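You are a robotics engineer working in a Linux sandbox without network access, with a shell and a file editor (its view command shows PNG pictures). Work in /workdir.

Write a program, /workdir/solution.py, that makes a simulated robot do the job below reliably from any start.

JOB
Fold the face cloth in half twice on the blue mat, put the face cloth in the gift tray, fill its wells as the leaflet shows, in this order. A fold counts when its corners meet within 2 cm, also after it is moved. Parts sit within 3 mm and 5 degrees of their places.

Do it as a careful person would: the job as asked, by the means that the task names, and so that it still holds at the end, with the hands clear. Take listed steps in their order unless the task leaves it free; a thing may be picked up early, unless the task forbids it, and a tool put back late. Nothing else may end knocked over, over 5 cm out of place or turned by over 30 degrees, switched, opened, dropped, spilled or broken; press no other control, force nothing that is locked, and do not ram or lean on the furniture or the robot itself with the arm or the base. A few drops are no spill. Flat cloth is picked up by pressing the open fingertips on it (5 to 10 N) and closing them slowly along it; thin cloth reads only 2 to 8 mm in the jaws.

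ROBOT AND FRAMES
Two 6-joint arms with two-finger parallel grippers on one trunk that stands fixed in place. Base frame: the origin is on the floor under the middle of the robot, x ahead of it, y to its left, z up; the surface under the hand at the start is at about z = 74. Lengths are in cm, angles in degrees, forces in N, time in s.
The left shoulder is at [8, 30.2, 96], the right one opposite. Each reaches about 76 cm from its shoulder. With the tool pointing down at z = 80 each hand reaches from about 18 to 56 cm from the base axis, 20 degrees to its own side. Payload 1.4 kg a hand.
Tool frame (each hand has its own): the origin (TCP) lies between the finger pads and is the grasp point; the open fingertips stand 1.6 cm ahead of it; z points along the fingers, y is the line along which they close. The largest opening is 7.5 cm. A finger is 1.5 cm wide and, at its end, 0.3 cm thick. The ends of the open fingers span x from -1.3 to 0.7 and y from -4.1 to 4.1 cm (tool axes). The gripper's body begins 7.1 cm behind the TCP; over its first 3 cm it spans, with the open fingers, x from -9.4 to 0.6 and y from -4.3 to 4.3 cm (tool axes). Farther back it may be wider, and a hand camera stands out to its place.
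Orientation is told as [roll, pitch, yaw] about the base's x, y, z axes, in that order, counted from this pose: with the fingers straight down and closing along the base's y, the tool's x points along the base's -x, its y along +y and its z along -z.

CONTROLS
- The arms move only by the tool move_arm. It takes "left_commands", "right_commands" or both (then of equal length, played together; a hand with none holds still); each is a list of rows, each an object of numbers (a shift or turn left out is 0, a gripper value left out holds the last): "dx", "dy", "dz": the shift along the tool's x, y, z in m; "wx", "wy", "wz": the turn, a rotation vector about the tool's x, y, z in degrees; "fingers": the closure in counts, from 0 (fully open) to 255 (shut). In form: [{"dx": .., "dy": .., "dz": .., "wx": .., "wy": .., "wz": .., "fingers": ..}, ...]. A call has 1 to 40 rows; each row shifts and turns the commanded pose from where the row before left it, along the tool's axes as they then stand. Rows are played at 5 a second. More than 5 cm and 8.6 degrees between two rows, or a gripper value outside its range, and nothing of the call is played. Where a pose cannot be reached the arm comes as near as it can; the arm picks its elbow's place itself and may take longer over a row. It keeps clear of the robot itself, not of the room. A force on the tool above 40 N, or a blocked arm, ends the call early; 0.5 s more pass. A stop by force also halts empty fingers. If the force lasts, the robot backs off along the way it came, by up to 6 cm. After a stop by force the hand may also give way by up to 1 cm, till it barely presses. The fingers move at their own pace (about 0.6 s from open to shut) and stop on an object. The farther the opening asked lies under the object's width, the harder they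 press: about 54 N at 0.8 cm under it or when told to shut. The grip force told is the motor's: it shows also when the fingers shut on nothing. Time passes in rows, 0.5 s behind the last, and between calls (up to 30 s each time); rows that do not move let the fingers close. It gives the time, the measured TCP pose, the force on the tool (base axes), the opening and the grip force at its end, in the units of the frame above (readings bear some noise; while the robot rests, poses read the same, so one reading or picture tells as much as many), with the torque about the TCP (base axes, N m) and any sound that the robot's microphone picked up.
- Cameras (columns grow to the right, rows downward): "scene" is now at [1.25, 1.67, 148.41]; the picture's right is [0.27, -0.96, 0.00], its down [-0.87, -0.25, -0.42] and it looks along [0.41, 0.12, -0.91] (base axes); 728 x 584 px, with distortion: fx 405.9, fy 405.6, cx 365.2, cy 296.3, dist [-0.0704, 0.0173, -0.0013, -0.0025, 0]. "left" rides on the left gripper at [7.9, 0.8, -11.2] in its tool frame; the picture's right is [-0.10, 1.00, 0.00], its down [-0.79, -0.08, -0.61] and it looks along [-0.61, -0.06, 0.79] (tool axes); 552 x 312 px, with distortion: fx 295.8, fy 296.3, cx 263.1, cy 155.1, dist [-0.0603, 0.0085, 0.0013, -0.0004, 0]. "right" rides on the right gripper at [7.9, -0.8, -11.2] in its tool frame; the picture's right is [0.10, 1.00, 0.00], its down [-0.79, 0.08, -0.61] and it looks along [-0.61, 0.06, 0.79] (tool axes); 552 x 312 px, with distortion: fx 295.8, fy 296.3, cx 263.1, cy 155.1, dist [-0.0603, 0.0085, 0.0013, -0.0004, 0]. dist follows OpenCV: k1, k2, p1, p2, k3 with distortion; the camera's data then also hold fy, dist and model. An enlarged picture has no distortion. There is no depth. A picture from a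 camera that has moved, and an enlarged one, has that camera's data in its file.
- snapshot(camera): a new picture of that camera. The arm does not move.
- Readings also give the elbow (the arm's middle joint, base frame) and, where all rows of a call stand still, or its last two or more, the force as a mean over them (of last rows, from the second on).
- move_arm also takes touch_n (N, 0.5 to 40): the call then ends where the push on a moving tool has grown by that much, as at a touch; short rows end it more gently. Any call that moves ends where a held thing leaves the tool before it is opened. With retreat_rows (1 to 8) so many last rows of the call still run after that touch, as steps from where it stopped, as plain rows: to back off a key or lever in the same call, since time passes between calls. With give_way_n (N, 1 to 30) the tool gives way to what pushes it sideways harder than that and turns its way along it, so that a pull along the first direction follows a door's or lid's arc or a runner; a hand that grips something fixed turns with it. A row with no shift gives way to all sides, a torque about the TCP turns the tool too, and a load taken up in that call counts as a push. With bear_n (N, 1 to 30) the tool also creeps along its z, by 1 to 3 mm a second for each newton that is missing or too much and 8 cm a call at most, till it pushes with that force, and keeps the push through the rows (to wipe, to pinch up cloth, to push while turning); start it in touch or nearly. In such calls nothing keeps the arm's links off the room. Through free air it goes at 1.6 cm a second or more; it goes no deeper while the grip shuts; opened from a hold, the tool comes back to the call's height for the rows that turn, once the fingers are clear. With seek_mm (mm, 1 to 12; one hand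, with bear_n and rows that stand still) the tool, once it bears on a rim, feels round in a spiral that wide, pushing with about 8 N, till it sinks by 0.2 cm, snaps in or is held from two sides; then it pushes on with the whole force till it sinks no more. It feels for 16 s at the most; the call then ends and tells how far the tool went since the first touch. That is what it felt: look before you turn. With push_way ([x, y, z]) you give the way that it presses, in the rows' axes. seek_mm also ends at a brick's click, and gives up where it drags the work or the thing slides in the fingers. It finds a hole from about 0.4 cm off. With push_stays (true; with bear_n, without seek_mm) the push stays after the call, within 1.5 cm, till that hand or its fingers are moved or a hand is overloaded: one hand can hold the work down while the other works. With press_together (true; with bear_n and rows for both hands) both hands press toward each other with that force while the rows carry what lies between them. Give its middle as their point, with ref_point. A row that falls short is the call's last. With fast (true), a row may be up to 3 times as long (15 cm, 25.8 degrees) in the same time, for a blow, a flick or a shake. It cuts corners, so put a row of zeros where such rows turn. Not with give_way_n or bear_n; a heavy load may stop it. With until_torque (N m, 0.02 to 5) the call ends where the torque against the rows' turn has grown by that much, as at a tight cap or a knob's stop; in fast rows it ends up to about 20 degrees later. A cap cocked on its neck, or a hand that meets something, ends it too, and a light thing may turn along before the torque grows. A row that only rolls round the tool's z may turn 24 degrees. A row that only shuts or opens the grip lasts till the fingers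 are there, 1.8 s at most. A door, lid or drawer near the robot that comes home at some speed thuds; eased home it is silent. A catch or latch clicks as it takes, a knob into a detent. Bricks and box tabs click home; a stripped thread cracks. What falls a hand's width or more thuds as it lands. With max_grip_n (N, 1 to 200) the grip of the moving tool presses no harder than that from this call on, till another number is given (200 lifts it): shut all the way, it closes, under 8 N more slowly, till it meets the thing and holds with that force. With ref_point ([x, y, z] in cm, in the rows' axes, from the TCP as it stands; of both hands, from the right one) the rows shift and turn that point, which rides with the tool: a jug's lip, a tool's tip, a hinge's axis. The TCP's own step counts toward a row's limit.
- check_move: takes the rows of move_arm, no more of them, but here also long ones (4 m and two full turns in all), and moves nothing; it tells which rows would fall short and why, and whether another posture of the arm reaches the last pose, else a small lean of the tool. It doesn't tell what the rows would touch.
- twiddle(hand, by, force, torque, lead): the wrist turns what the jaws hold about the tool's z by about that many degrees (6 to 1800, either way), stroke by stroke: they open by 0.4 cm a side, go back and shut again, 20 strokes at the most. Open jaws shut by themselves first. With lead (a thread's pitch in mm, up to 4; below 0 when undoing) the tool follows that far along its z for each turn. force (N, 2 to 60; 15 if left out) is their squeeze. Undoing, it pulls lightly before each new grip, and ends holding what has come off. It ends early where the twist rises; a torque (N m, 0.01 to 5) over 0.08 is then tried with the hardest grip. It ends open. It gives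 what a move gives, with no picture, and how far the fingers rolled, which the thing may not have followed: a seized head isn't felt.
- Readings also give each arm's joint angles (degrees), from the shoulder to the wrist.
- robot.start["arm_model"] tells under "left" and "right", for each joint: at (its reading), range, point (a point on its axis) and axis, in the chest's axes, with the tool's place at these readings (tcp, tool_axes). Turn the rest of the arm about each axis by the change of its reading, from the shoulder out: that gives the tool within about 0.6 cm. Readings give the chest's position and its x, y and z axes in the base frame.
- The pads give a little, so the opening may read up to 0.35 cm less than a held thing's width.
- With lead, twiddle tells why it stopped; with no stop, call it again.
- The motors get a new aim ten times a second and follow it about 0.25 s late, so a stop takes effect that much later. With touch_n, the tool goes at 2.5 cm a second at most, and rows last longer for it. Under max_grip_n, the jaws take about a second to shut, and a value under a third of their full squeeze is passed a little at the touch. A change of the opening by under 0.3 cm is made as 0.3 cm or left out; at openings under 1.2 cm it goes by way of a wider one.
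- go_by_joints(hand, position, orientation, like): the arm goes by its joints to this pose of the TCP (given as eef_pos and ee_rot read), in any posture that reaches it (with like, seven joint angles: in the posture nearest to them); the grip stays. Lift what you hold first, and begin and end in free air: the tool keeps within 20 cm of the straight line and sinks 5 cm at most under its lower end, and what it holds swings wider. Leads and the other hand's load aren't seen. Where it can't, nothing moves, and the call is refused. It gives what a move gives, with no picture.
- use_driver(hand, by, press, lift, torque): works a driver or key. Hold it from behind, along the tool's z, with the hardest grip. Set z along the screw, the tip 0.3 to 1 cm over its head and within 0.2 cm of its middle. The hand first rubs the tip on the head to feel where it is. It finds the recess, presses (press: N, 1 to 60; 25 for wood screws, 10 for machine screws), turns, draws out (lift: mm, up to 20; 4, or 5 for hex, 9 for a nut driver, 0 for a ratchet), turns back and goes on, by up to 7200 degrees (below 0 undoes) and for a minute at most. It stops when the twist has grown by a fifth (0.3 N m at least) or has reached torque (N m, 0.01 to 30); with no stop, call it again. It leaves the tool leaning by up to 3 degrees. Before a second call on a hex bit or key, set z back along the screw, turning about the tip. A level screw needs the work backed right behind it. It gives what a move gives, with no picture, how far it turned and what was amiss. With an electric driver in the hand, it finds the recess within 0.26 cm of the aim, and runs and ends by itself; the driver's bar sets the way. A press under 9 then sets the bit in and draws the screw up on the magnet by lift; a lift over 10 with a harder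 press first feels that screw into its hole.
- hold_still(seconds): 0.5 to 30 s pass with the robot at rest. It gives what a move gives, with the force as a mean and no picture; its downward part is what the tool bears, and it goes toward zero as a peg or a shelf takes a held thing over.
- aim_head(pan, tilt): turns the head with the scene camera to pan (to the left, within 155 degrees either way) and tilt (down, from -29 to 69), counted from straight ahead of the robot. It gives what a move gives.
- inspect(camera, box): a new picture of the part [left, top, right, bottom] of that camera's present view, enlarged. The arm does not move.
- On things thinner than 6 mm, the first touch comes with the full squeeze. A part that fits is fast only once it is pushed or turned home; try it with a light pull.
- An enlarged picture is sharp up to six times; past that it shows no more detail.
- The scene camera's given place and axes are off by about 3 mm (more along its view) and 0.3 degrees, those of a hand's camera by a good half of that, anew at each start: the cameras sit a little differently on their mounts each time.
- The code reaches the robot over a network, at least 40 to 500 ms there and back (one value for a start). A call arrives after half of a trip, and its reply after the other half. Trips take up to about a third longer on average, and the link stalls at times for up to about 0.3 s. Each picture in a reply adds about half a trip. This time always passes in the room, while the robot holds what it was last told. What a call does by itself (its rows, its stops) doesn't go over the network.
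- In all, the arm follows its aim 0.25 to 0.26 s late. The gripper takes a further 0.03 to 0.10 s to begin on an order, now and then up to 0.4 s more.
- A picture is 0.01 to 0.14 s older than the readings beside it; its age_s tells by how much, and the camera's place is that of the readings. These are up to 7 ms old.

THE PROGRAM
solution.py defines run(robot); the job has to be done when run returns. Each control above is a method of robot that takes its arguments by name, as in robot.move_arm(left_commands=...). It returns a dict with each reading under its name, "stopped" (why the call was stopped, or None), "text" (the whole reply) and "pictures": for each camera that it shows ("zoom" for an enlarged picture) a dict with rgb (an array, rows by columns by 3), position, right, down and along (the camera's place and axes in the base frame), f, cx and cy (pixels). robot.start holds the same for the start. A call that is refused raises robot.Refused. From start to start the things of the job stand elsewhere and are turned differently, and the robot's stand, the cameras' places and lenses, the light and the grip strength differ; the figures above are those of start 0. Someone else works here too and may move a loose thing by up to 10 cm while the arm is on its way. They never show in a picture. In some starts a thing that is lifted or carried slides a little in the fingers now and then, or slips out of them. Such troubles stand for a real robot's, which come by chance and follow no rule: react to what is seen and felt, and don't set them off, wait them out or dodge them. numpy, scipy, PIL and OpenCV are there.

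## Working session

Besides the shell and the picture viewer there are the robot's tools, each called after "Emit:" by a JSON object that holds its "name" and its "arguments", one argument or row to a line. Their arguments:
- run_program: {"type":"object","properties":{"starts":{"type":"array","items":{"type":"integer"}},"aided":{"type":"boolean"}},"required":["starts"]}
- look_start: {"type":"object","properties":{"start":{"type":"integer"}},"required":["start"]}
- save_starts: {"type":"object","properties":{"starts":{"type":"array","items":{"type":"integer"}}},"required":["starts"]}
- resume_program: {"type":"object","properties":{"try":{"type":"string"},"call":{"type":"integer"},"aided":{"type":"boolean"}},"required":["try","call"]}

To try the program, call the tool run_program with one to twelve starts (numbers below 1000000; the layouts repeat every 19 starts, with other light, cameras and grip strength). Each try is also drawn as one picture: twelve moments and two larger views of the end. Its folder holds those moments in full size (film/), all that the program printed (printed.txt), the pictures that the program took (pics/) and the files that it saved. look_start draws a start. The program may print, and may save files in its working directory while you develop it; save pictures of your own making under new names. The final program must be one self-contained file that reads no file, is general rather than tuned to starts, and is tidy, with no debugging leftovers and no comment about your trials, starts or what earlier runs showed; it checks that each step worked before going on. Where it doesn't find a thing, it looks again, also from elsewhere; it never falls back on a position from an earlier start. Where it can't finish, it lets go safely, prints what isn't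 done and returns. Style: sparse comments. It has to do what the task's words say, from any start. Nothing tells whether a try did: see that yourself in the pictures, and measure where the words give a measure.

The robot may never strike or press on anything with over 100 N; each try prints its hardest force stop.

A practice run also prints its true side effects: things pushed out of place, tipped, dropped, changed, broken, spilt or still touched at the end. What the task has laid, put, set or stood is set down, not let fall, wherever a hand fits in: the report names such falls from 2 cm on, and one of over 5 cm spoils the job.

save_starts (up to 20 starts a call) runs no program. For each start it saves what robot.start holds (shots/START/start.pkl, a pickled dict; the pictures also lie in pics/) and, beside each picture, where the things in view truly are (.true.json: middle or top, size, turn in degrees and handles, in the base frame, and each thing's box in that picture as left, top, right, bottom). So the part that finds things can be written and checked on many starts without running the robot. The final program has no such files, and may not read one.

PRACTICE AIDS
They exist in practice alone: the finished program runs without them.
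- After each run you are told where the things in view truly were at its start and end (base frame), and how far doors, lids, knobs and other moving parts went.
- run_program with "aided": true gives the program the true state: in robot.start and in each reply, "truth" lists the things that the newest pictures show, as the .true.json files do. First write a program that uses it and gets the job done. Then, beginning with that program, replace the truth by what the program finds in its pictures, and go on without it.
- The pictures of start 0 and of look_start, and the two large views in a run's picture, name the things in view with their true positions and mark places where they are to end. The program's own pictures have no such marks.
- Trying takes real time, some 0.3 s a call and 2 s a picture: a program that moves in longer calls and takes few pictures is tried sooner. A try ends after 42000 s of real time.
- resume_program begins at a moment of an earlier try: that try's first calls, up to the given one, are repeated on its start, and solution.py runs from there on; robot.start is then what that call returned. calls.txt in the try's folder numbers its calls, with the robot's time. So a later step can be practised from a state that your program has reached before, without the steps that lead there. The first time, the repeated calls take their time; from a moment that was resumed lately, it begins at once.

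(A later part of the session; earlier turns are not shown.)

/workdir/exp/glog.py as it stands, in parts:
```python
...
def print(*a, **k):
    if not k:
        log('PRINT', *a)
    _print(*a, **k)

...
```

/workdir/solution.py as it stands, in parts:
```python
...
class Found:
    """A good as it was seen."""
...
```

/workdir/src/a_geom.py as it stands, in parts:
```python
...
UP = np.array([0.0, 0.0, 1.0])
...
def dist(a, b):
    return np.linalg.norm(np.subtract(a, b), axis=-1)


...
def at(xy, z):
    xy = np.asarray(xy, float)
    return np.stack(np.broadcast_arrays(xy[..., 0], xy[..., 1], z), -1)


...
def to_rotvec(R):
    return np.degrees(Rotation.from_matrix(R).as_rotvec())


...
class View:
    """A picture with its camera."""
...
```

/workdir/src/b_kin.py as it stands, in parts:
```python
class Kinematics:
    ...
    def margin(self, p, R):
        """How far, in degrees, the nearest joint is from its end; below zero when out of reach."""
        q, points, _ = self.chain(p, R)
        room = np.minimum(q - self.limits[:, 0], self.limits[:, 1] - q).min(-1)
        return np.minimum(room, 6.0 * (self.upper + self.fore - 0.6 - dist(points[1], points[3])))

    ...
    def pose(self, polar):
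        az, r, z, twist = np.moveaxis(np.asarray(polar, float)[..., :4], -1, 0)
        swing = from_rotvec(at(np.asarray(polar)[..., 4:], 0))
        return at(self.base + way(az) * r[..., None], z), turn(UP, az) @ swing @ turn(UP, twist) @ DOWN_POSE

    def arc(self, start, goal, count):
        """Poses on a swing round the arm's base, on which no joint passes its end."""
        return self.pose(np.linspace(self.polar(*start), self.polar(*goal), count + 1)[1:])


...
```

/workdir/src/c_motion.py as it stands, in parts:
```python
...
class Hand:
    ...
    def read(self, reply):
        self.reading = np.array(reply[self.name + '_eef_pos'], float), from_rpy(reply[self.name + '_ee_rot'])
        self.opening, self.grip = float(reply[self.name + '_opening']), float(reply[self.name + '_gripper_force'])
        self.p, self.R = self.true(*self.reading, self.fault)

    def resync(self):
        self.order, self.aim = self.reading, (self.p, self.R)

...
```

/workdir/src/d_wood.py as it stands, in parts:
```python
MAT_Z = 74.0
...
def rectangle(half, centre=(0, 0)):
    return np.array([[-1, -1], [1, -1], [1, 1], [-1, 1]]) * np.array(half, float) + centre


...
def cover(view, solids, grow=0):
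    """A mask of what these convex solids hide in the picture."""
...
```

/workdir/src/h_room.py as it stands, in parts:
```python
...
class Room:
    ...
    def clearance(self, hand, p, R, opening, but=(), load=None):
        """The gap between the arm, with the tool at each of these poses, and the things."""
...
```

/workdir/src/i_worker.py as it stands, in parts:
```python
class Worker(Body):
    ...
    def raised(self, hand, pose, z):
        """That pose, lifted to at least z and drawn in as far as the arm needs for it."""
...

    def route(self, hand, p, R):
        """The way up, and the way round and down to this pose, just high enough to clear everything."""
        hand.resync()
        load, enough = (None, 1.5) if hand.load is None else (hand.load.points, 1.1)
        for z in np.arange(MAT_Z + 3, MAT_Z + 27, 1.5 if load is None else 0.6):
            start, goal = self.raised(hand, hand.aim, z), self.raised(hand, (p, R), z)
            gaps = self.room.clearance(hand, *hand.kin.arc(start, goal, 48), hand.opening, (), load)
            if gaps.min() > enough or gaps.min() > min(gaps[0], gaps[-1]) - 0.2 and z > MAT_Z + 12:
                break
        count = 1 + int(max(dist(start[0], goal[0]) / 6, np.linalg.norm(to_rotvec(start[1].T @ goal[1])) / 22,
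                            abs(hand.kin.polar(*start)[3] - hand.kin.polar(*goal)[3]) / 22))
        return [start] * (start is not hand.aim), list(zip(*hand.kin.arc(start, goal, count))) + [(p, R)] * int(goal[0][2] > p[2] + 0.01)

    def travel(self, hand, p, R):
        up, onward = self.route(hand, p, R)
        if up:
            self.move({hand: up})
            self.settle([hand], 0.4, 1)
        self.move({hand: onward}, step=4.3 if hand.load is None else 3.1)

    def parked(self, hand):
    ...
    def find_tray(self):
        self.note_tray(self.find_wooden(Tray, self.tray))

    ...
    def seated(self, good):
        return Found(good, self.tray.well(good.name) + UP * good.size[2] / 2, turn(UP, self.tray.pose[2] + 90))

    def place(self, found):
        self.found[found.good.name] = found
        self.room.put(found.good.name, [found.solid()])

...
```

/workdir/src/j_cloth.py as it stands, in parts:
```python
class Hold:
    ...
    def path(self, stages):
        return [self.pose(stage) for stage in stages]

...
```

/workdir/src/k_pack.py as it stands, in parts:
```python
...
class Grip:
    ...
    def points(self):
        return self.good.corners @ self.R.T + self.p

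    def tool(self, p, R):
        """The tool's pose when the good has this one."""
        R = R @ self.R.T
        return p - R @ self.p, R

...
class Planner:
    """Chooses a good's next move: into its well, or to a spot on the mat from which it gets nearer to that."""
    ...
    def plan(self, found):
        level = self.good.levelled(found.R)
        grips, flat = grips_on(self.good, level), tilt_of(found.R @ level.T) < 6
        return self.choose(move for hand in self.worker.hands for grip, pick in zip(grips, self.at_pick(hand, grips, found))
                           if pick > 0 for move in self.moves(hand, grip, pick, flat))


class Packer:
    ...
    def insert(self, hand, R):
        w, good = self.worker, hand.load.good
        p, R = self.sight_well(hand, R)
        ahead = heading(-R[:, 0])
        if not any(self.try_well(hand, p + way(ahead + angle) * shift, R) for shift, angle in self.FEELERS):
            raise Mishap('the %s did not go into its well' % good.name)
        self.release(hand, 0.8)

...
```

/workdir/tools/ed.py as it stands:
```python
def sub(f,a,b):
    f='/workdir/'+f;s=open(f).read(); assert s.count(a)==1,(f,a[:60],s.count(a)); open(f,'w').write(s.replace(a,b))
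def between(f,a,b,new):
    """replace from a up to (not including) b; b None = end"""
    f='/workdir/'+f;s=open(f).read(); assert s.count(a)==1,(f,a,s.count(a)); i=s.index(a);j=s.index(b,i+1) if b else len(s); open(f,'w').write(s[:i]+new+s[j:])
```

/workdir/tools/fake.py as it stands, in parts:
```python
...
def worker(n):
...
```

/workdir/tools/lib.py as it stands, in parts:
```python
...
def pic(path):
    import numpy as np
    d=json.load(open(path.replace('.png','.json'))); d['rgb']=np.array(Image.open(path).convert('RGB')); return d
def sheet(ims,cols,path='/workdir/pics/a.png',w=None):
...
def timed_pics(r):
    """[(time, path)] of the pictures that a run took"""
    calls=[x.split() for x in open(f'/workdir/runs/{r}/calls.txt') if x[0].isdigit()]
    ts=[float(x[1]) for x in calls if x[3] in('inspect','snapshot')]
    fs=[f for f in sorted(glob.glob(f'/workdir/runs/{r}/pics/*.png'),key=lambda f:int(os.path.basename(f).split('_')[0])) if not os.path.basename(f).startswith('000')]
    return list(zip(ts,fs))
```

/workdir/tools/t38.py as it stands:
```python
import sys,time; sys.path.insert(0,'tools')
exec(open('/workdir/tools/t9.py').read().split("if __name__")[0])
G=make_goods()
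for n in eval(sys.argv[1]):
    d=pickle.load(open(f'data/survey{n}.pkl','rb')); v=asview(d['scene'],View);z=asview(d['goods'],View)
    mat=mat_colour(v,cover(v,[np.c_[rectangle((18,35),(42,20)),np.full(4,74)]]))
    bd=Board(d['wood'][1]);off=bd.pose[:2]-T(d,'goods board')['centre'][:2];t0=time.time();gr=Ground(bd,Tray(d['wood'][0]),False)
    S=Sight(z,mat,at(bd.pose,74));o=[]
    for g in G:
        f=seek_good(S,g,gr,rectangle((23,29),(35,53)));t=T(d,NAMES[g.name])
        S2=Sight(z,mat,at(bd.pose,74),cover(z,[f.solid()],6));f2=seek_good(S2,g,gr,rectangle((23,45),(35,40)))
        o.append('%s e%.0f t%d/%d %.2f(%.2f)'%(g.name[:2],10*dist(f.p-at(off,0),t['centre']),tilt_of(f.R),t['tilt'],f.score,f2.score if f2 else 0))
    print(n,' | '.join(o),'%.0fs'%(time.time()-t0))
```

```bash
cd /workdir && sed 's#/ *[0-9]* # #' data/r026_58/log.txt | awk '$1>=505 && $1<=592' | cut -c1-150 | grep -v '> try' | head -70;  sed 's#/ *[0-9]* # #' data/r026_57/log.txt | awk '$1>=520 && $1<=550' | cut -c1-150 | grep -v '> try'
```

```text
 505    2r  l[44.  64.6 78.7] e[0 0 0] Fz1 o7.50 [44.6 64.3 77.2] t0 y126.0
 507    1r max_grip_n  l[44.1 64.6 78.7] e[1 1 0] Fz0 o6.36 [44.5 64.4 77.2] t1 y127.0
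 509    4r  l[44.  64.6 92.4] e[-1 -1 -2] Fz-3 o6.36 [44.5 64.4 90.8] t1 y127.0
 516    34r  l[41.2 -8.5 82.5] e[ 0 -2  2] Fz-1 o6.36 [41.3 -9.  80.8] t1 y93.0 WELL[-1 -4]
 516     feel d[ 0 -1  0] r[0 0 0] s0.94 [41.3 -9.  80.8] t1 y93.0 WELL[-1 -4]
 516     tray x[-0.4  0.2 -0.1 -0.2 -0.1  0. ] sd[1.9 1.6 1.4 0.5 0.8 0.5]
 516     well d[  2   4 -41] r[-1  0 -1] s0.00 [41.3 -9.  80.8] t1 y93.0 WELL[-1 -4]
 519    4r  l[41.2 -7.9 80.7] e[-2  2 -2] Fz-0 o6.36 [41.3 -8.4 79. ] t1 y93.0 WELL[0 2]
 519     feel d[0 0 0] r[0 0 0] s0.92 [41.3 -8.4 79. ] t1 y93.0 WELL[0 2]
 519     tray x[-0.  0. -0.  0.  0. -0.] sd[1.3 1.4 1.2 0.3 0.6 0.5]
 519     well d[  2  -2 -23] r[0 0 0] s0.00 [41.3 -8.4 79. ] t1 y93.0 WELL[0 2]
 521    3r  l[41.5 -8.2 80.3] e[ 1 -1  2] Fz1 o6.36 [41.6 -8.6 78.7] t1 y93.0 WELL[ 3 -1]
 523    4r  l[41.3 -8.  80. ] e[-1  1 -1] Fz-2 o6.36 [41.5 -8.5 78.4] t1 y93.0 WELL[2 1]
 524    4r  l[41.5 -8.1 80.2] e[1 0 1] Fz0 o6.36 [41.6 -8.6 78.6] t1 y93.0 WELL[ 3 -1]
 526    4r  l[41.4 -8.1 80. ] e[ 0 -1  0] Fz0 o6.36 [41.6 -8.5 78.4] t1 y93.0 WELL[3 0]
 528    8r bear_n  l[41.4 -8.1 79.5] e[0 0 0] Fz7 o6.36 [41.6 -8.5 78. ] t1 y93.0 WELL[3 0]
 528 < try_well False
 530    5r  l[41.6 -8.1 79.9] e[-1  0 -2] Fz1 o6.36 [41.7 -8.6 78.3] t1 y93.0 WELL[ 4 -1]
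 531    4r  l[41.8 -8.  80.1] e[1 1 0] Fz0 o6.36 [41.9 -8.5 78.5] t1 y94.0 WELL[6 0]
 533    4r  l[41.7 -8.1 80.1] e[1 0 0] Fz1 o6.36 [42.  -8.5 78.5] t1 y94.0 WELL[7 0]
 535    8r bear_n  l[41.7 -8.1 79.6] e[0 0 0] Fz5 o6.36 [42.  -8.5 78. ] t0 y94.0 WELL[7 1]
 535 < try_well False
 537    5r  l[41.2 -8.1 79.8] e[ 0  0 -3] Fz-1 o6.36 [41.5 -8.4 78.2] t1 y93.0 WELL[2 3]
 539    8r bear_n  l[41.2 -8.1 79.5] e[0 0 0] Fz6 o6.36 [41.5 -8.4 78. ] t1 y93.0 WELL[2 3]
 539 < try_well False
 541    5r  l[41.5 -7.8 79.7] e[ 1  0 -4] Fz1 o6.36 [41.6 -8.3 78.1] t1 y93.0 WELL[3 3]
 543    8r bear_n  l[41.4 -7.9 79.6] e[0 0 0] Fz7 o6.36 [41.6 -8.3 78. ] t1 y93.0 WELL[3 3]
 543 < try_well False
 545    5r  l[41.4 -8.3 79.7] e[ 0  0 -3] Fz0 o6.36 [41.7 -8.6 78.1] t1 y93.0 WELL[4 0]
 547    8r bear_n  l[41.4 -8.3 79.6] e[0 0 0] Fz6 o6.36 [41.8 -8.6 78. ] t1 y93.0 WELL[5 0]
 547 < try_well False
 549    5r  l[41.8 -8.1 79.6] e[-1 -1 -4] Fz-0 o6.36 [42.  -8.6 78. ] t1 y94.0 WELL[7 0]
 551    5r  l[41.9 -7.9 79.8] e[ 0  1 -2] Fz0 o6.36 [42.  -8.4 78.2] t1 y93.0 WELL[7 2]
 552    4r  l[42.  -8.2 80.4] e[ 0 -2  4] Fz0 o6.36 [42.2 -8.6 78.8] t1 y93.0 WELL[9 0]
 554    3r  l[41.8 -7.9 79.7] e[-1  1 -4] Fz-0 o6.36 [42.  -8.3 78. ] t1 y93.0 WELL[7 3]
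 556    8r bear_n  l[41.9 -8.1 79.6] e[0 0 0] Fz5 o6.36 [42.2 -8.5 78. ] t1 y93.0 WELL[8 1]
 556 < try_well False
 558    6r  l[40.9 -8.  79.7] e[ 0  1 -4] Fz2 o6.36 [41.2 -8.3 78. ] t1 y93.0 WELL[-2  4]
 560    5r  l[40.8 -8.  79.9] e[-1  1 -1] Fz0 o6.36 [41.1 -8.3 78.3] t1 y94.0 WELL[-3  4]
 561    4r  l[41.  -8.3 80.4] e[ 1 -1  3] Fz-0 o6.36 [41.3 -8.6 78.8] t1 y94.0 WELL[-1  1]
 562    3r  l[40.9 -8.  80. ] e[ 0  1 -1] Fz-1 o6.36 [41.1 -8.4 78.3] t1 y94.0 WELL[-3  3]
 565    8r bear_n  l[41.  -8.1 79.5] e[0 0 0] Fz4 o6.36 [41.2 -8.5 78. ] t1 y93.0 WELL[-2  2]
 565 < try_well False
 565 PRINT the soap did not go into its well; trying again
 565 > back_off
 566    1r  l[40.9 -8.1 81.8] e[-1  0 -7] Fz-2 o6.36 [41.1 -8.4 80.1] t1 y93.0 WELL[-3  3]
 567    2r  l[40.9 -8.1 86.5] e[ 0  1 -1] Fz-2 o6.36 [41.2 -8.5 84.8] t1 y93.0 WELL[-2  2]
 572    20r  l[35.2 37.8 88.5] e[2 0 0] Fz-1 o6.36 [35.5 37.7 87.3] t1 y156.0
 572 > tray_moved
 572     wood Tray [ 35.4 -13.4   3. ] 0.68
 572 < tray_moved False
 580    22r  l[41.  -8.2 82.4] e[-2  0  2] Fz-1 o6.36 [41.2 -8.7 80.8] t1 y94.0 WELL[-2  0]
 580     feel d[0 0 0] r[0 0 0] s0.97 [41.1 -8.7 80.8] t1 y94.0 WELL[-3  0]
 580     tray x[-0.4  0.2  0.  -0.2 -0.1  0. ] sd[1.9 1.6 1.5 0.5 0.9 0.5]
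 580     well d[  4   1 -41] r[0 0 0] s0.00 [41.1 -8.7 80.8] t1 y94.0 WELL[-3  0]
 583    4r  l[41.5 -8.2 80.9] e[0 0 0] Fz0 o6.36 [41.6 -8.7 79.3] t1 y93.0 WELL[2 0]
 583     feel d[-1 -1  0] r[0 0 0] s0.94 [41.6 -8.7 79.2] t1 y93.0 WELL[2 0]
 583     tray x[ 0. -0. -0.  0.  0. -0.] sd[1.5 1.5 1.2 0.4 0.6 0.5]
 583     well d[ -1   1 -26] r[0 0 0] s0.00 [41.6 -8.7 79.2] t1 y93.0 WELL[2 0]
 585    3r  l[41.4 -8.1 80.2] e[0 0 1] Fz0 o6.36 [41.6 -8.6 78.6] t1 y93.0 WELL[2 1]
 588    8r bear_n  l[41.4 -8.  78.5] e[0 0 0] Fz1 o6.36 [41.5 -8.5 76.9] t1 y93.0 WELL[1 2]
 588 < try_well True
 589    1r  l[41.3 -8.1 78.5] e[0 0 0] Fz1 o7.26 [41.5 -8.5 76.8] t0 y93.0 WELL[1 2]
 591    3r  l[40.5 -8.2 84.1] e[ 2  0 -3] Fz-1 o7.26 [41.5 -8.5 76.8] t0 y93.0 WELL[1 2]
 520    4r  l[47.  71.  90.9] e[ 0 -3 -5] Fz-1 o6.39 [47.2 72.  90.1] t171 y-13.0
 521    1r  l[47.  71.6 91.8] e[0 3 4] Fz-1 o6.39 [47.4 72.4 91.1] t170 y-14.0
 529    38r  l[48.8 -3.1 82.2] e[-2  6  1] Fz1 o6.35 [49.7 -3.2 80.9] t179 y-85.0 WELL[1 5]
 529     feel d[-1  0 -1] r[0 0 0] s0.89 [49.7 -3.2 80.9] t179 y-85.0 WELL[1 5]
 529     tray x[-0.3  0.3 -0.2 -0.1  0.   0.1] sd[1.6 1.6 1.7 0.4 0.7 0.6]
 529     well d[  3  -6 -42] r[0 0 0] s0.00 [49.7 -3.2 80.9] t179 y-85.0 WELL[1 5]
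 532    5r  l[49.  -3.8 80.3] e[ 0 -1 -3] Fz-0 o6.35 [50.1 -3.6 78.9] t179 y-85.0 WELL[5 1]
 532     feel d[-1  0  0] r[0 0 0] s0.85 [50.1 -3.6 78.9] t179 y-85.0 WELL[5 1]
 532     tray x[ 0.1 -0.   0.1  0.2  0.2 -0.1] sd[1.2 1.5 1.4 0.4 0.5 0.5]
 532     well d[ -2  -2 -22] r[0 0 0] s0.00 [50.1 -3.6 78.9] t179 y-85.0 WELL[5 1]
 534    3r  l[48.7 -4.  80. ] e[-1  0  2] Fz-1 o6.35 [49.9 -3.8 78.6] t179 y-85.0 WELL[ 2 -1]
 535    4r  l[48.8 -4.1 79.6] e[ 0 -1 -2] Fz-1 o6.35 [49.9 -3.9 78.3] t180 y-85.0 WELL[ 2 -2]
 537    8r bear_n  l[49.1 -4.1 79.2] e[0 0 0] Fz8 o6.35 [50.2 -4.  78. ] t179 y-85.0 WELL[ 5 -3]
 537 < try_well False
 539    5r  l[48.8 -3.9 79.2] e[-3  1 -6] Fz-1 o6.35 [49.8 -3.8 77.8] t179 y-85.0 WELL[ 1 -1]
 540    5r  l[49.  -4.1 80. ] e[ 0 -1  2] Fz0 o6.35 [50.  -4.1 78.6] t179 y-85.0 WELL[ 3 -4]
 543    8r bear_n  l[49.1 -4.1 79.3] e[0 0 0] Fz6 o6.35 [50.1 -4.1 78. ] t179 y-85.0 WELL[ 4 -4]
 543 < try_well False
 544    5r  l[48.6 -3.9 79.1] e[ 0  1 -7] Fz-1 o6.35 [49.6 -3.7 77.7] t179 y-85.0 WELL[-1  0]
 546    5r  l[48.5 -4.1 79.9] e[0 0 1] Fz0 o6.35 [49.7 -3.8 78.6] t179 y-85.0 WELL[ 0 -1]
 548    8r bear_n  l[48.7 -4.1 78. ] e[0 0 0] Fz8 o6.35 [49.8 -3.9 76.8] t180 y-85.0 WELL[ 1 -2]
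 548 < try_well True
 550    1r  l[48.7 -4.1 78.1] e[0 0 1] Fz0 o7.16 [49.8 -3.9 76.8] t180 y-85.0 WELL[ 1 -2]
```

```bash
cd /workdir && cat src/a_geom.py | sed -n 60,140p; cat tools/t9.py | head -30; cat > /tmp/a.py <<'E'
exec(open('/workdir/tools/fake.py').read())
from lib import timed_pics,pic
tp=timed_pics('026_start59');print(tp[-14:])
ims=[]
for t,f in tp[-40:]:
    v=View(pic(f))
    m=cover(v,[at(rectangle((4,42),(12.5,0)),89.5)],2)
    im=v.rgb.copy();im[m>0]=(im[m>0]*0.6+np.array([100,0,0])).astype(np.uint8);ims.append(im)
sheet(ims[-11:-2],3,w=480)
E
python3 /tmp/a.py
```

```text
    v = np.radians(v)
    if v.ndim == 1:
        return cv2.Rodrigues(v)[0]
    return Rotation.from_rotvec(v.reshape(-1, 3)).as_matrix().reshape(v.shape + (3,))


def tilt_of(R):
    return np.degrees(np.arccos(np.clip(R[..., 2, 2], -1, 1)))


def to_rotvec(R):
    return np.degrees(Rotation.from_matrix(R).as_rotvec())


def from_rpy(rpy):
    return Rotation.from_euler('xyz', rpy, degrees=True).as_matrix() @ DOWN_POSE


def to_rpy(R):
    return Rotation.from_matrix(R @ DOWN_POSE).as_euler('xyz', degrees=True)


class View:
    """A picture with its camera."""

    def __init__(self, pic):
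        self.rgb = pic['rgb']
        self.pos = np.array(pic['position'], float)
        u, _, vt = np.linalg.svd(np.array([pic['right'], pic['down'], pic['along']], float).T)
        self.R = u @ vt
        self.f = np.array([pic['f'], pic.get('fy', pic['f'])], float)
        self.c = np.array([pic['cx'], pic['cy']], float)
        self.dist = np.array(pic.get('dist', np.zeros(5)), float)
        self.h, self.w = self.rgb.shape[:2]

    def _distort(self, x, y):
        k1, k2, p1, p2, k3 = self.dist
        r2 = np.minimum(x * x + y * y, 2.0)
        k = 1 + r2 * (k1 + r2 * (k2 + r2 * k3))
        return (x * k + 2 * p1 * x * y + p2 * (r2 + 2 * x * x),
                y * k + p1 * (r2 + 2 * y * y) + 2 * p2 * x * y)

    def project(self, points):
        q = (np.asarray(points, float) - self.pos) @ self.R
        z = np.maximum(q[..., 2], 1e-3)
        x, y = q[..., 0] / z, q[..., 1] / z
        return np.stack(self._distort(x, y) if self.dist.any() else (x, y), -1) * self.f + self.c

    def holds(self, points, margin=0):
        px = self.project(points)
        ahead = (np.asarray(points, float) - self.pos) @ self.R[:, 2] > 2
        return ahead & (px >= margin).all(-1) & (px < [self.w - margin, self.h - margin]).all(-1)

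    def shifted(self, x):
        """The same picture, with the camera turned by x[:3] and shifted by x[3:]."""
        view = copy.copy(self)
        view.R, view.pos = from_rotvec(x[:3]) @ self.R, self.pos + x[3:]
        return view

    def scaled(self, factor):
        view = copy.copy(self)
        view.w, view.h = round(self.w * factor), round(self.h * factor)
        view.rgb = cv2.resize(self.rgb, (view.w, view.h), interpolation=cv2.INTER_AREA)
        ratio = np.array([view.w / self.w, view.h / self.h])
        view.f, view.c = self.f * ratio, (self.c + 0.5) * ratio - 0.5
        return view

    def rays(self, px):
        n = (np.asarray(px, float) - self.c) / self.f
        p = n.copy()
        for _ in range(6 if self.dist.any() else 0):
            p += n - np.stack(self._distort(p[..., 0], p[..., 1]), -1)
        return np.concatenate([p, np.ones_like(p[..., :1])], -1) @ self.R.T

    def on_level(self, px, z):
        d = self.rays(px)
        return self.pos + d * ((z - self.pos[2]) / np.minimum(d[..., 2], -1e-3))[..., None]
import sys,time; sys.path.insert(0,'tools')
from lib import *
load('a_geom','d_wood','e_colour','f_goods'); np.set_printoptions(precision=1,suppress=True,linewidth=200)
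def T(d,n,k='centre'): return [t for t in d['truth'] if t['name']==n and k in t][0]
NAMES=dict(tin='balm tin',fizzer='bath fizzer',bottle='bath oil bottle',brush='nail brush',soap='lilac soap')
def draw(im,v,f,col=(255,0,0)):
    g=f.good;eye=(v.pos-f.p)@f.R;a,b=(((eye-g.points)*n).sum(-1)>0 for n in(g.one,g.other));vis=np.where(g.smooth,a^b,a|b)
    for q in v.project(g.points[vis]@f.R.T+f.p): cv2.circle(im,tuple(np.round(q*8).astype(int)),10,col,-1,cv2.LINE_AA,3)
    for c,w in g.paints.items():
        if c=='tips':
            for q in v.project(g.spots[w]@f.R.T+f.p): cv2.circle(im,tuple(np.round(q*8).astype(int)),12,(0,160,0),-1,cv2.LINE_AA,3)
if __name__=='__main__':
  G=make_goods();ims=[]
  for n in eval(sys.argv[1]):
    d=pickle.load(open(f'data/survey{n}.pkl','rb')); v=asview(d['scene'],View);z=asview(d['goods'],View)
    mat=mat_colour(v,cover(v,[np.c_[rectangle((18,35),(42,20)),np.full(4,74)]]))
    bd=Board(d['wood'][1]);off=bd.pose[:2]-T(d,'goods board')['centre'][:2]
    S=Sight(z,mat,at(bd.pose,74));t0=time.time();o=[]
    for g in G:
        F=seek_good(S,g,bd,lambda p:(p[:,0]>12)&(p[:,0]<58)&(p[:,1]<82)&(p[:,1]>24));f=F[0];t=T(d,NAMES[g.name])
        other=max([x.score for x in F if dist(x.p,f.p)>2 or x.rest is not f.rest]+[0])
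        s1=f.score
        if NAMES[g.name] in d:
            zz=asview(d[NAMES[g.name]],View);S2=Sight(zz,mat,f.p)
            f=settle_fit([S2],g,f.rest,f.x,bd,(.2,.2,3,6,6),(.15,.1,.08,.06,.04,.04,.04))
            im=zz.rgb.copy();draw(im,zz,f);h,w=im.shape[:2];r=int(min(h,w)*.34);ims.append(im[h//2-r:h//2+r,w//2-r:w//2+r])
        o.append('%s %s t%d/%d %.2f(%.2f)>%.2f'%(g.name[:2],str((f.p-t['centre']-at(off,0))*10).replace('.',',')[1:-1].replace('  ',' '),np.degrees(np.arccos(min(1,f.R[2,2]))),t['tilt'],s1,other,f.score))
    print(n,' | '.join(o),'%.0fs'%(time.time()-t0))
  sheet(ims[:20],5,w=290)
[(1707.0, '/workdir/runs/026_start59/pics/787_zoom.png'), (1707.7, '/workdir/runs/026_start59/pics/788_scene.png'), (1709.4, '/workdir/runs/026_start59/pics/789_zoom.png'), (1711.7, '/workdir/runs/026_start59/pics/791_scene.png'), (1712.3, '/workdir/runs/026_start59/pics/792_zoom.png'), (1713.0, '/workdir/runs/026_start59/pics/793_scene.png'), (1714.6, '/workdir/runs/026_start59/pics/794_zoom.png'), (1717.4, '/workdir/runs/026_start59/pics/796_scene.png'), (1718.0, '/workdir/runs/026_start59/pics/797_zoom.png'), (1718.8, '/workdir/runs/026_start59/pics/798_scene.png'), (1720.3, '/workdir/runs/026_start59/pics/799_zoom.png'), (1722.8, '/workdir/runs/026_start59/pics/801_scene.png'), (1725.1, '/workdir/runs/026_start59/pics/803_scene.png'), (1725.7, '/workdir/runs/026_start59/pics/804_zoom.png')]
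```

View /workdir/pics/a.png

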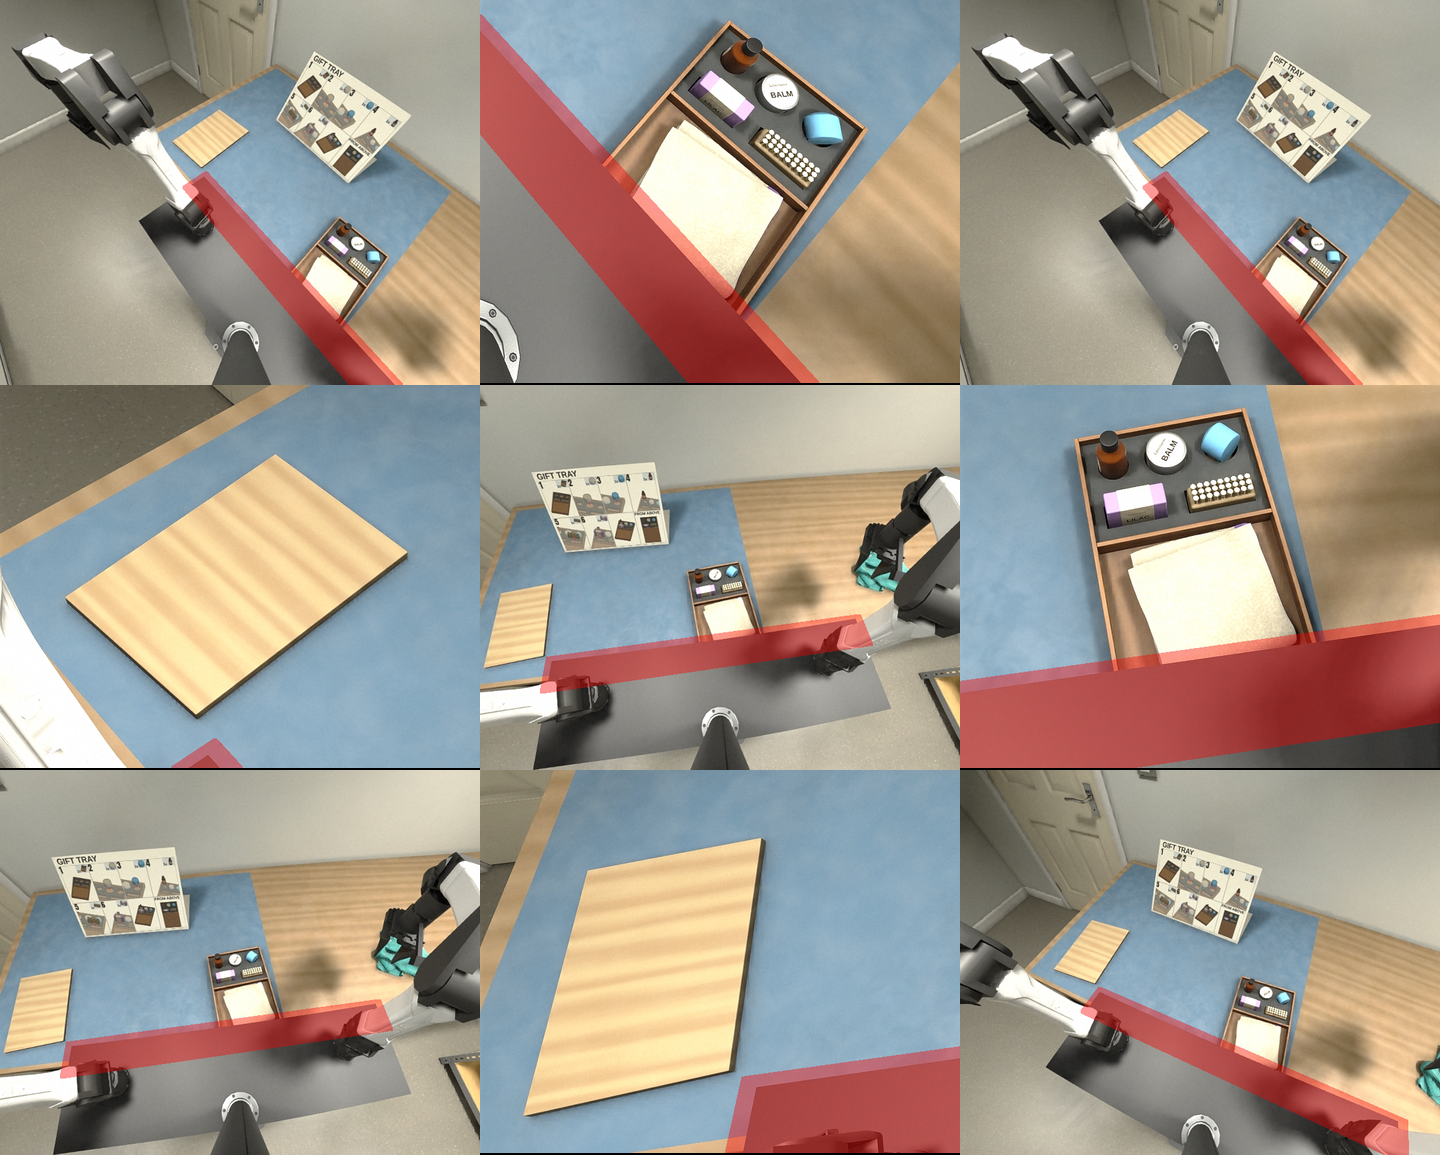

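```bash
cd /workdir && cp -r src old/src_1229_15 && (python3 tools/t38.py 'range(0,19,2)' > /tmp/a1.txt & python3 tools/t38.py 'range(1,19,2)' > /tmp/a2.txt; wait); cat /tmp/a1.txt /tmp/a2.txt | sort -n
```

```text
0 ti e1 t0/0 1.27(0.85) | fi e2 t0/0 1.29(0.84) | bo e1 t0/0 1.20(0.47) | br e3 t7/8 0.97(0.79) | so e2 t0/0 1.12(0.51) 16s
1 ti e2 t0/0 1.26(0.87) | fi e0 t0/0 1.33(0.32) | bo e1 t0/0 1.14(0.46) | br e2 t10/10 1.10(0.70) | so e1 t1/0 1.14(0.53) 16s
2 ti e1 t0/0 1.25(0.78) | fi e1 t0/0 1.26(0.76) | bo e1 t0/0 1.26(0.57) | br e2 t0/0 1.13(0.85) | so e1 t0/0 1.18(0.56) 15s
3 ti e0 t19/21 1.26(0.87) | fi e1 t17/20 1.27(0.34) | bo e0 t0/0 1.16(0.46) | br e1 t0/0 1.19(0.65) | so e1 t0/0 1.13(0.62) 14s
4 ti e2 t0/0 1.28(0.88) | fi e1 t0/0 1.31(0.73) | bo e2 t0/0 1.14(0.38) | br e1 t0/0 1.13(0.89) | so e1 t0/0 1.11(0.55) 14s
5 ti e2 t0/0 1.27(0.90) | fi e1 t17/19 1.28(0.83) | bo e3 t0/0 1.15(0.37) | br e3 t0/0 1.07(0.77) | so e1 t0/0 1.12(0.60) 15s
6 ti e2 t0/0 1.31(0.90) | fi e2 t0/0 1.30(0.81) | bo e2 t0/0 1.11(0.39) | br e2 t0/0 1.13(0.59) | so e0 t0/0 1.08(0.50) 14s
7 ti e1 t0/0 1.29(0.98) | fi e1 t17/21 1.24(0.72) | bo e1 t0/0 1.23(0.29) | br e3 t16/10 1.04(0.76) | so e1 t0/0 1.12(0.63) 14s
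8 ti e1 t0/0 1.15(0.71) | fi e2 t27/32 1.21(0.76) | bo e1 t0/0 1.13(0.00) | br e1 t6/9 1.15(0.65) | so e3 t11/13 1.12(0.81) 10s
9 ti e1 t0/0 1.27(0.79) | fi e1 t19/21 1.24(0.71) | bo e1 t0/0 1.20(0.43) | br e2 t0/0 1.21(1.02) | so e3 t11/13 1.21(0.51) 15s
10 ti e1 t0/0 1.31(0.81) | fi e1 t0/0 1.27(0.75) | bo e0 t0/0 1.23(0.79) | br e6 t18/10 0.99(0.74) | so e0 t0/0 1.03(0.57) 13s
11 ti e1 t0/0 1.29(0.80) | fi e1 t0/0 1.30(0.66) | bo e1 t0/0 1.19(0.23) | br e2 t0/0 1.14(0.72) | so e1 t0/0 1.11(0.52) 15s
12 ti e1 t0/0 1.26(0.79) | fi e1 t22/23 1.26(0.78) | bo e0 t0/0 1.21(0.63) | br e2 t0/0 1.09(0.80) | so e1 t0/0 1.03(0.56) 13s
13 ti e2 t0/0 1.21(0.86) | fi e3 t0/0 1.30(0.67) | bo e2 t90/90 0.87(0.26) | br e4 t0/0 1.08(0.84) | so e0 t90/90 1.24(0.49) 14s
14 ti e1 t14/16 1.23(0.89) | fi e2 t0/0 1.30(0.77) | bo e1 t0/0 1.21(0.46) | br e2 t7/9 1.19(0.69) | so e1 t90/90 1.18(0.76) 11s
15 ti e2 t0/0 1.27(0.86) | fi e1 t0/0 1.28(0.22) | bo e2 t0/0 1.13(0.46) | br e2 t0/0 1.21(0.68) | so e2 t0/0 1.16(0.61) 16s
16 ti e2 t0/0 1.29(0.85) | fi e2 t0/0 1.32(0.78) | bo e2 t0/0 1.15(0.00) | br e2 t9/9 1.16(0.77) | so e1 t0/0 1.19(0.61) 11s
17 ti e1 t0/0 1.27(0.80) | fi e1 t19/23 1.18(0.79) | bo e1 t0/0 1.15(0.43) | br e2 t0/0 1.18(0.64) | so e0 t0/0 1.30(0.55) 12s
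18 ti e0 t15/17 1.27(0.99) | fi e1 t23/24 1.29(0.72) | bo e1 t0/0 1.09(0.35) | br e2 t0/0 1.17(0.84) | so e2 t12/14 1.28(0.63) 13s
```

```bash
cd /workdir && cat src/b_kin.py; cat tools/t29.py; sed -n 1,58p src/a_geom.py
```

```text
class Kinematics:
    """Closed-form joint angles of one arm, with the link sizes taken from the robot's arm model."""

    def __init__(self, model, chest):
        pts = np.array(model['point'], float) + chest
        axes = np.array(model['axis'], float)
        q = np.array(model['at'], float)
        tcp = np.array(model['tcp'], float) + chest
        tool = np.array(model['tool_axes'], float).T
        self.limits = np.array(model['range'], float)[[0, 1, 3, 4, 5, 6]]
        self.sign = np.sign(axes[0][2])
        self.base = at(pts[0], pts[1][2])
        self.offset = dist(pts[1], self.base)
        self.upper, self.fore = dist(pts[1], pts[3]), dist(pts[3], pts[4])
        fore = pts[4] - pts[3]
        self.crook = q[1] + q[3] - np.degrees(np.arctan2(fore @ way(self.sign * q[0]), fore[2]))
        wrist = pts[5] + axes[5] * ((pts[6] - pts[5]) @ axes[5])
        self.link = dist(wrist, pts[4])
        self.wrist = tool.T @ (wrist - tcp)

    def chain(self, p, R):
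        """Each joint's angle, point and axis, for one pose of the tool or many."""
        def ray(angle):
            return out * np.sin(angle)[..., None] + UP * np.cos(angle)[..., None]
        wrist, z = p + R @ self.wrist, R[..., 2]
        az = heading(wrist - self.base)
        out, side = way(az), way(az + 90)
        pitch = np.arctan2(dot(z, out), z[..., 2]) % (2 * np.pi)
        shoulder, knuckle = self.base + self.offset * out, wrist - self.link * ray(pitch)
        span = knuckle - shoulder
        bend = np.arccos(np.clip((dot(span, span) - self.upper ** 2 - self.fore ** 2) / (2 * self.upper * self.fore), -1, 1))
        lift = np.arctan2(dot(span, out), span[..., 2]) - np.arctan2(np.sin(bend), self.upper / self.fore + np.cos(bend))
        across = unit(side - z * dot(side, z)[..., None])
        roll = np.arctan2(dot(np.cross(across, R[..., 1]), z), dot(across, R[..., 1]))
        angles = np.degrees(np.stack([self.sign * np.radians(az), lift, bend, pitch - lift - bend,
                                      -self.sign * np.arcsin(np.clip(dot(z, side), -1, 1)), self.sign * roll], -1))
        points = [self.base, shoulder, shoulder + self.upper * ray(lift), knuckle, wrist, wrist]
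        return angles + [0, 0, self.crook, -self.crook, 90, 0], points, [UP, side, side, side, np.cross(across, z), z]

    def margin(self, p, R):
        """How far, in degrees, the nearest joint is from its end; below zero when out of reach."""
        q, points, _ = self.chain(p, R)
        room = np.minimum(q - self.limits[:, 0], self.limits[:, 1] - q).min(-1)
        return np.minimum(room, 6.0 * (self.upper + self.fore - 0.6 - dist(points[1], points[3])))

    def within_reach(self, p, R):
        """The nearest pose that leaves the joints a little room."""
        x = np.zeros(6)
        for _ in range(6):
            tries = x + 0.05 * np.eye(7)[:, 1:]
            room = self.margin(p + tries[:, :3], from_rotvec(4 * tries[:, 3:]) @ R)
            if room[0] > 1.5:
                break
            slope = (room[1:] - room[0]) / 0.05
            x += slope * (1.6 - room[0]) / (slope @ slope + 1)
        return p + x[:3], from_rotvec(4 * x[3:]) @ R

    def polar(self, p, R):
        az = heading(p - self.base)
        z = turn(UP, -az) @ R[:, 2]
        swing = unit(np.cross(-UP, z)) * np.degrees(np.arccos(np.clip(-z[2], -1, 1)))
        twist = heading(from_rotvec(-swing) @ turn(UP, -az) @ -R[:, 0])
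        return np.array([az, dist(p[:2], self.base[:2]), p[2], twist, *swing[:2]])

    def pose(self, polar):
        az, r, z, twist = np.moveaxis(np.asarray(polar, float)[..., :4], -1, 0)
        swing = from_rotvec(at(np.asarray(polar)[..., 4:], 0))
        return at(self.base + way(az) * r[..., None], z), turn(UP, az) @ swing @ turn(UP, twist) @ DOWN_POSE

    def arc(self, start, goal, count):
        """Poses on a swing round the arm's base, on which no joint passes its end."""
        return self.pose(np.linspace(self.polar(*start), self.polar(*goal), count + 1)[1:])


def grip_axes(yaw, lean=0.0, tip=0.0):
    """Fingers down, turned by yaw; lean swings them along the pads, tip across them."""
    return turn(UP, yaw) @ turn([0, -1, 0], lean) @ turn([1, 0, 0], tip) @ DOWN_POSE


def tipped(yaw, lean, toward, tip):
    """As grip_axes, with the fingers swung by tip toward that heading."""
    return turn(way(toward - 90), tip) @ grip_axes(yaw, lean)
exec(open("/workdir/tools/fake.py").read().split("\nif __name__")[0])
from multiprocessing import Pool
def job(n):
    w=worker(n);t=time.time();w.cloth_packed=True;w.find_tray();out=['%2d'%n]
    for g in w.goods:
        f=Found(g,w.found[g.name].p,w.found[g.name].R);o=g.name[:2]
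        for _ in range(5):
            P=Planner(w,g)
            try: hand,grip,p,R=P.plan(f)
            except Mishap as e: o+=' FAIL';break
            o+=' %s%d%s:%.1f'%(hand.name[0],grip.lean,'w'*int(grip.width>5),P.best[1])
            if p is None: break
            f=Found(g,p,R);w.place(f)
        w.place(w.seated(g));w.packed.append(g.name);out.append(o)
    return ' | '.join(out)+' %.0fs'%(time.time()-t)
for r in Pool(2).imap(job,eval(sys.argv[1])): print(r)
import copy
from contextlib import suppress
from itertools import product

import cv2
import numpy as np
from scipy import ndimage as ndi
from scipy.optimize import least_squares
from scipy.spatial.transform import Rotation

UP = np.array([0.0, 0.0, 1.0])
DOWN_POSE = np.diag([-1.0, 1.0, -1.0])


def unit(v):
    v = np.asarray(v, float)
    return v / np.maximum(np.linalg.norm(v, axis=-1, keepdims=True), 1e-9)


def dist(a, b):
    return np.linalg.norm(np.subtract(a, b), axis=-1)


def dot(a, b):
    return (a * b).sum(-1)


def wrap(angle, period=360.0):
    return (angle + period / 2) % period - period / 2


def heading(v):
    return np.degrees(np.arctan2(v[..., 1], v[..., 0]))


def way(angle):
    a = np.radians(angle)
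    return np.stack([np.cos(a), np.sin(a), 0 * a], -1)


def at(xy, z):
    xy = np.asarray(xy, float)
    return np.stack(np.broadcast_arrays(xy[..., 0], xy[..., 1], z), -1)


def grid(*ranges):
    """All combinations of these values, one a row."""
    return np.stack(np.meshgrid(*ranges, indexing='ij'), -1).reshape(-1, len(ranges)).astype(float)


def apply(R, v):
    return (R @ np.asarray(v, float)[..., None])[..., 0]


def turn(axis, angle):
    return from_rotvec(unit(axis) * np.asarray(angle, float)[..., None])
```

```bash
cd /workdir && cat > /tmp/e.py <<'E'
import sys; sys.path.insert(0,'/workdir/tools')
from ed import *
# --- kinematics: bulged arcs
between('src/b_kin.py','    def arc(self, start, goal, count):','\n\ndef grip_axes','''    def arc(self, start, goal, count, bulge=0.0):
        """Poses on a swing round the arm's base, on which no joint passes its end; it may bulge outward."""
        polar = np.linspace(self.polar(*start), self.polar(*goal), count + 1)
        polar[:, 1] += bulge * np.sin(np.linspace(0, np.pi, count + 1)).clip(max=0.8) / 0.8
        return self.pose(polar[1:])
''')
between('src/i_worker.py','    def route(self','    def travel(','''    def route(self, hand, p, R):
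        """The way up, and the way round and down to this pose, as low as it can be."""
        hand.resync()
        load, enough, bulges = (None, 1.5, (0,)) if hand.load is None else (hand.load.points, 1.1, (0, 5, -5, 10, -10, 15, -15))
        for z, bulge in product(np.arange(MAT_Z + 3, MAT_Z + 27, 1.5 if load is None else 0.8), bulges[::-1] if False else bulges):
            start, goal = self.raised(hand, hand.aim, z), self.raised(hand, (p, R), z)
            poses = hand.kin.arc(start, goal, 48, bulge)
            if bulge and hand.margin(*poses)[4:-4].min() < 3:
                continue
            gaps = self.room.clearance(hand, *poses, hand.opening, (), load)
            if gaps.min() > enough or gaps.min() > min(gaps[0], gaps[-1]) - 0.2 and z > MAT_Z + 12:
                break
        else:
            bulge = 0
        count = 1 + int(max(dist(start[0], goal[0]) / 6 + abs(bulge) / 2, np.linalg.norm(to_rotvec(start[1].T @ goal[1])) / 22,
                            abs(hand.kin.polar(*start)[3] - hand.kin.polar(*goal)[3]) / 22))
        onward = list(zip(*hand.kin.arc(start, goal, count, bulge))) + [(p, R)] * int(goal[0][2] > p[2] + 0.01)
        return [start] * (start is not hand.aim), onward

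'''.replace('bulges[::-1] if False else bulges','bulges'))
E
python3 /tmp/e.py; cat > tools/t48.py <<'E'
"""offline: height of the load's underside while carried"""
exec(open("/workdir/tools/fake.py").read().split("\nif __name__")[0])
from multiprocessing import Pool
def job(n):
    w=worker(n);t=time.time();w.cloth_packed=True;w.find_tray();out=['%2d'%n];tr=0
    for g in w.goods:
        f=Found(g,w.found[g.name].p,w.found[g.name].R);o=g.name[:2]
        for _ in range(5):
            P=Planner(w,g)
            try: hand,grip,p,R=P.plan(f)
            except Mishap as e: o+=' FAIL';break
            hand.reading=grip.tool(f.p,f.R);hand.p,hand.R=hand.reading;hand.opening=grip.width;hand.load=grip;del w.room.prisms[g.name]
            goal=grip.tool(p+UP*1.5,R) if p is not None else grip.tool(w.seated(g).p+UP*4,R)
            t1=time.process_time();up,on=w.route(hand,*goal);tr=max(tr,time.process_time()-t1)
            h=max((grip.points@Q.T+q)[:,2].min() for q,Q in up+on)-74
            o+=' %s%.0f'%(hand.name[0],h);hand.load=None
            if p is None: break
            f=Found(g,p,R);w.place(f)
        w.place(w.seated(g));w.packed.append(g.name);out.append('%-14s'%o)
    return '|'.join(out)+' %.0fs %.1f'%(time.time()-t,tr)
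for r in Pool(2).imap(job,eval(sys.argv[1])): print(r,flush=True)
E
timeout 560 python3 tools/t48.py 'range(12)'
```

```text
multiprocessing.pool.RemoteTraceback: 
"""
Traceback (most recent call last):
  File "/workdir/tools/t48.py", line 5, in job
    w=worker(n);t=time.time();w.cloth_packed=True;w.find_tray();out=['%2d'%n];tr=0
                                                  ~~~~~~~~~~~^^
  File "i_worker", line 99, in find_tray
  File "i_worker", line 95, in find_wooden
Mishap: the tray is not to be seen
"""

The above exception was the direct cause of the following exception:

Traceback (most recent call last):
  File "/workdir/tools/t48.py", line 21, in <module>
    for r in Pool(2).imap(job,eval(sys.argv[1])): print(r,flush=True)
             ~~~~~~~~~~~~^^^^^^^^^^^^^^^^^^^^^^^
Mishap: the tray is not to be seen
```

```bash
cd /workdir && sed -i 's/w.find_tray()/w.note_tray(w.tray)/' tools/t48.py tools/t29.py && timeout 560 python3 tools/t48.py 'range(12)'
```

```text
 0|ti l5         |fi l6 r6      |bo l5         |br l2 r6      |so l5          20s 0.8
 1|ti l7         |fi l7         |bo l5         |br l2 r5      |so l5          22s 0.9
 2|ti l5         |fi l6         |bo l5         |br l7         |so l5          14s 0.7
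 3|ti l2 r5      |fi l4 r5      |bo l5         |br l2 r6      |so l5          28s 0.7
 4|ti l5         |fi l2 r5      |bo l5         |br l3 r6      |so l10         19s 1.0
 5|ti l5         |fi l2 r6      |bo l5         |br l5         |so l5          18s 0.6
 6|ti l2 r5      |fi l6 r5      |bo r5         |br l3 r5      |so l5          21s 0.7
 7|ti l5         |fi l3 r5      |bo l5         |br l3 r5      |so l5          24s 0.6
 8|ti r5         |fi l3 r5      |bo l5         |br l2 r5      |so l3 r5       20s 0.4
 9|ti l5         |fi l6 r6      |bo l5         |br l5         |so l3 l5       20s 1.1
10|ti l5         |fi l10 r6     |bo l5         |br l3 r5      |so l5          19s 1.4
11|ti l5         |fi l5 r5      |bo l5         |br l5         |so l5          22s 0.8
```

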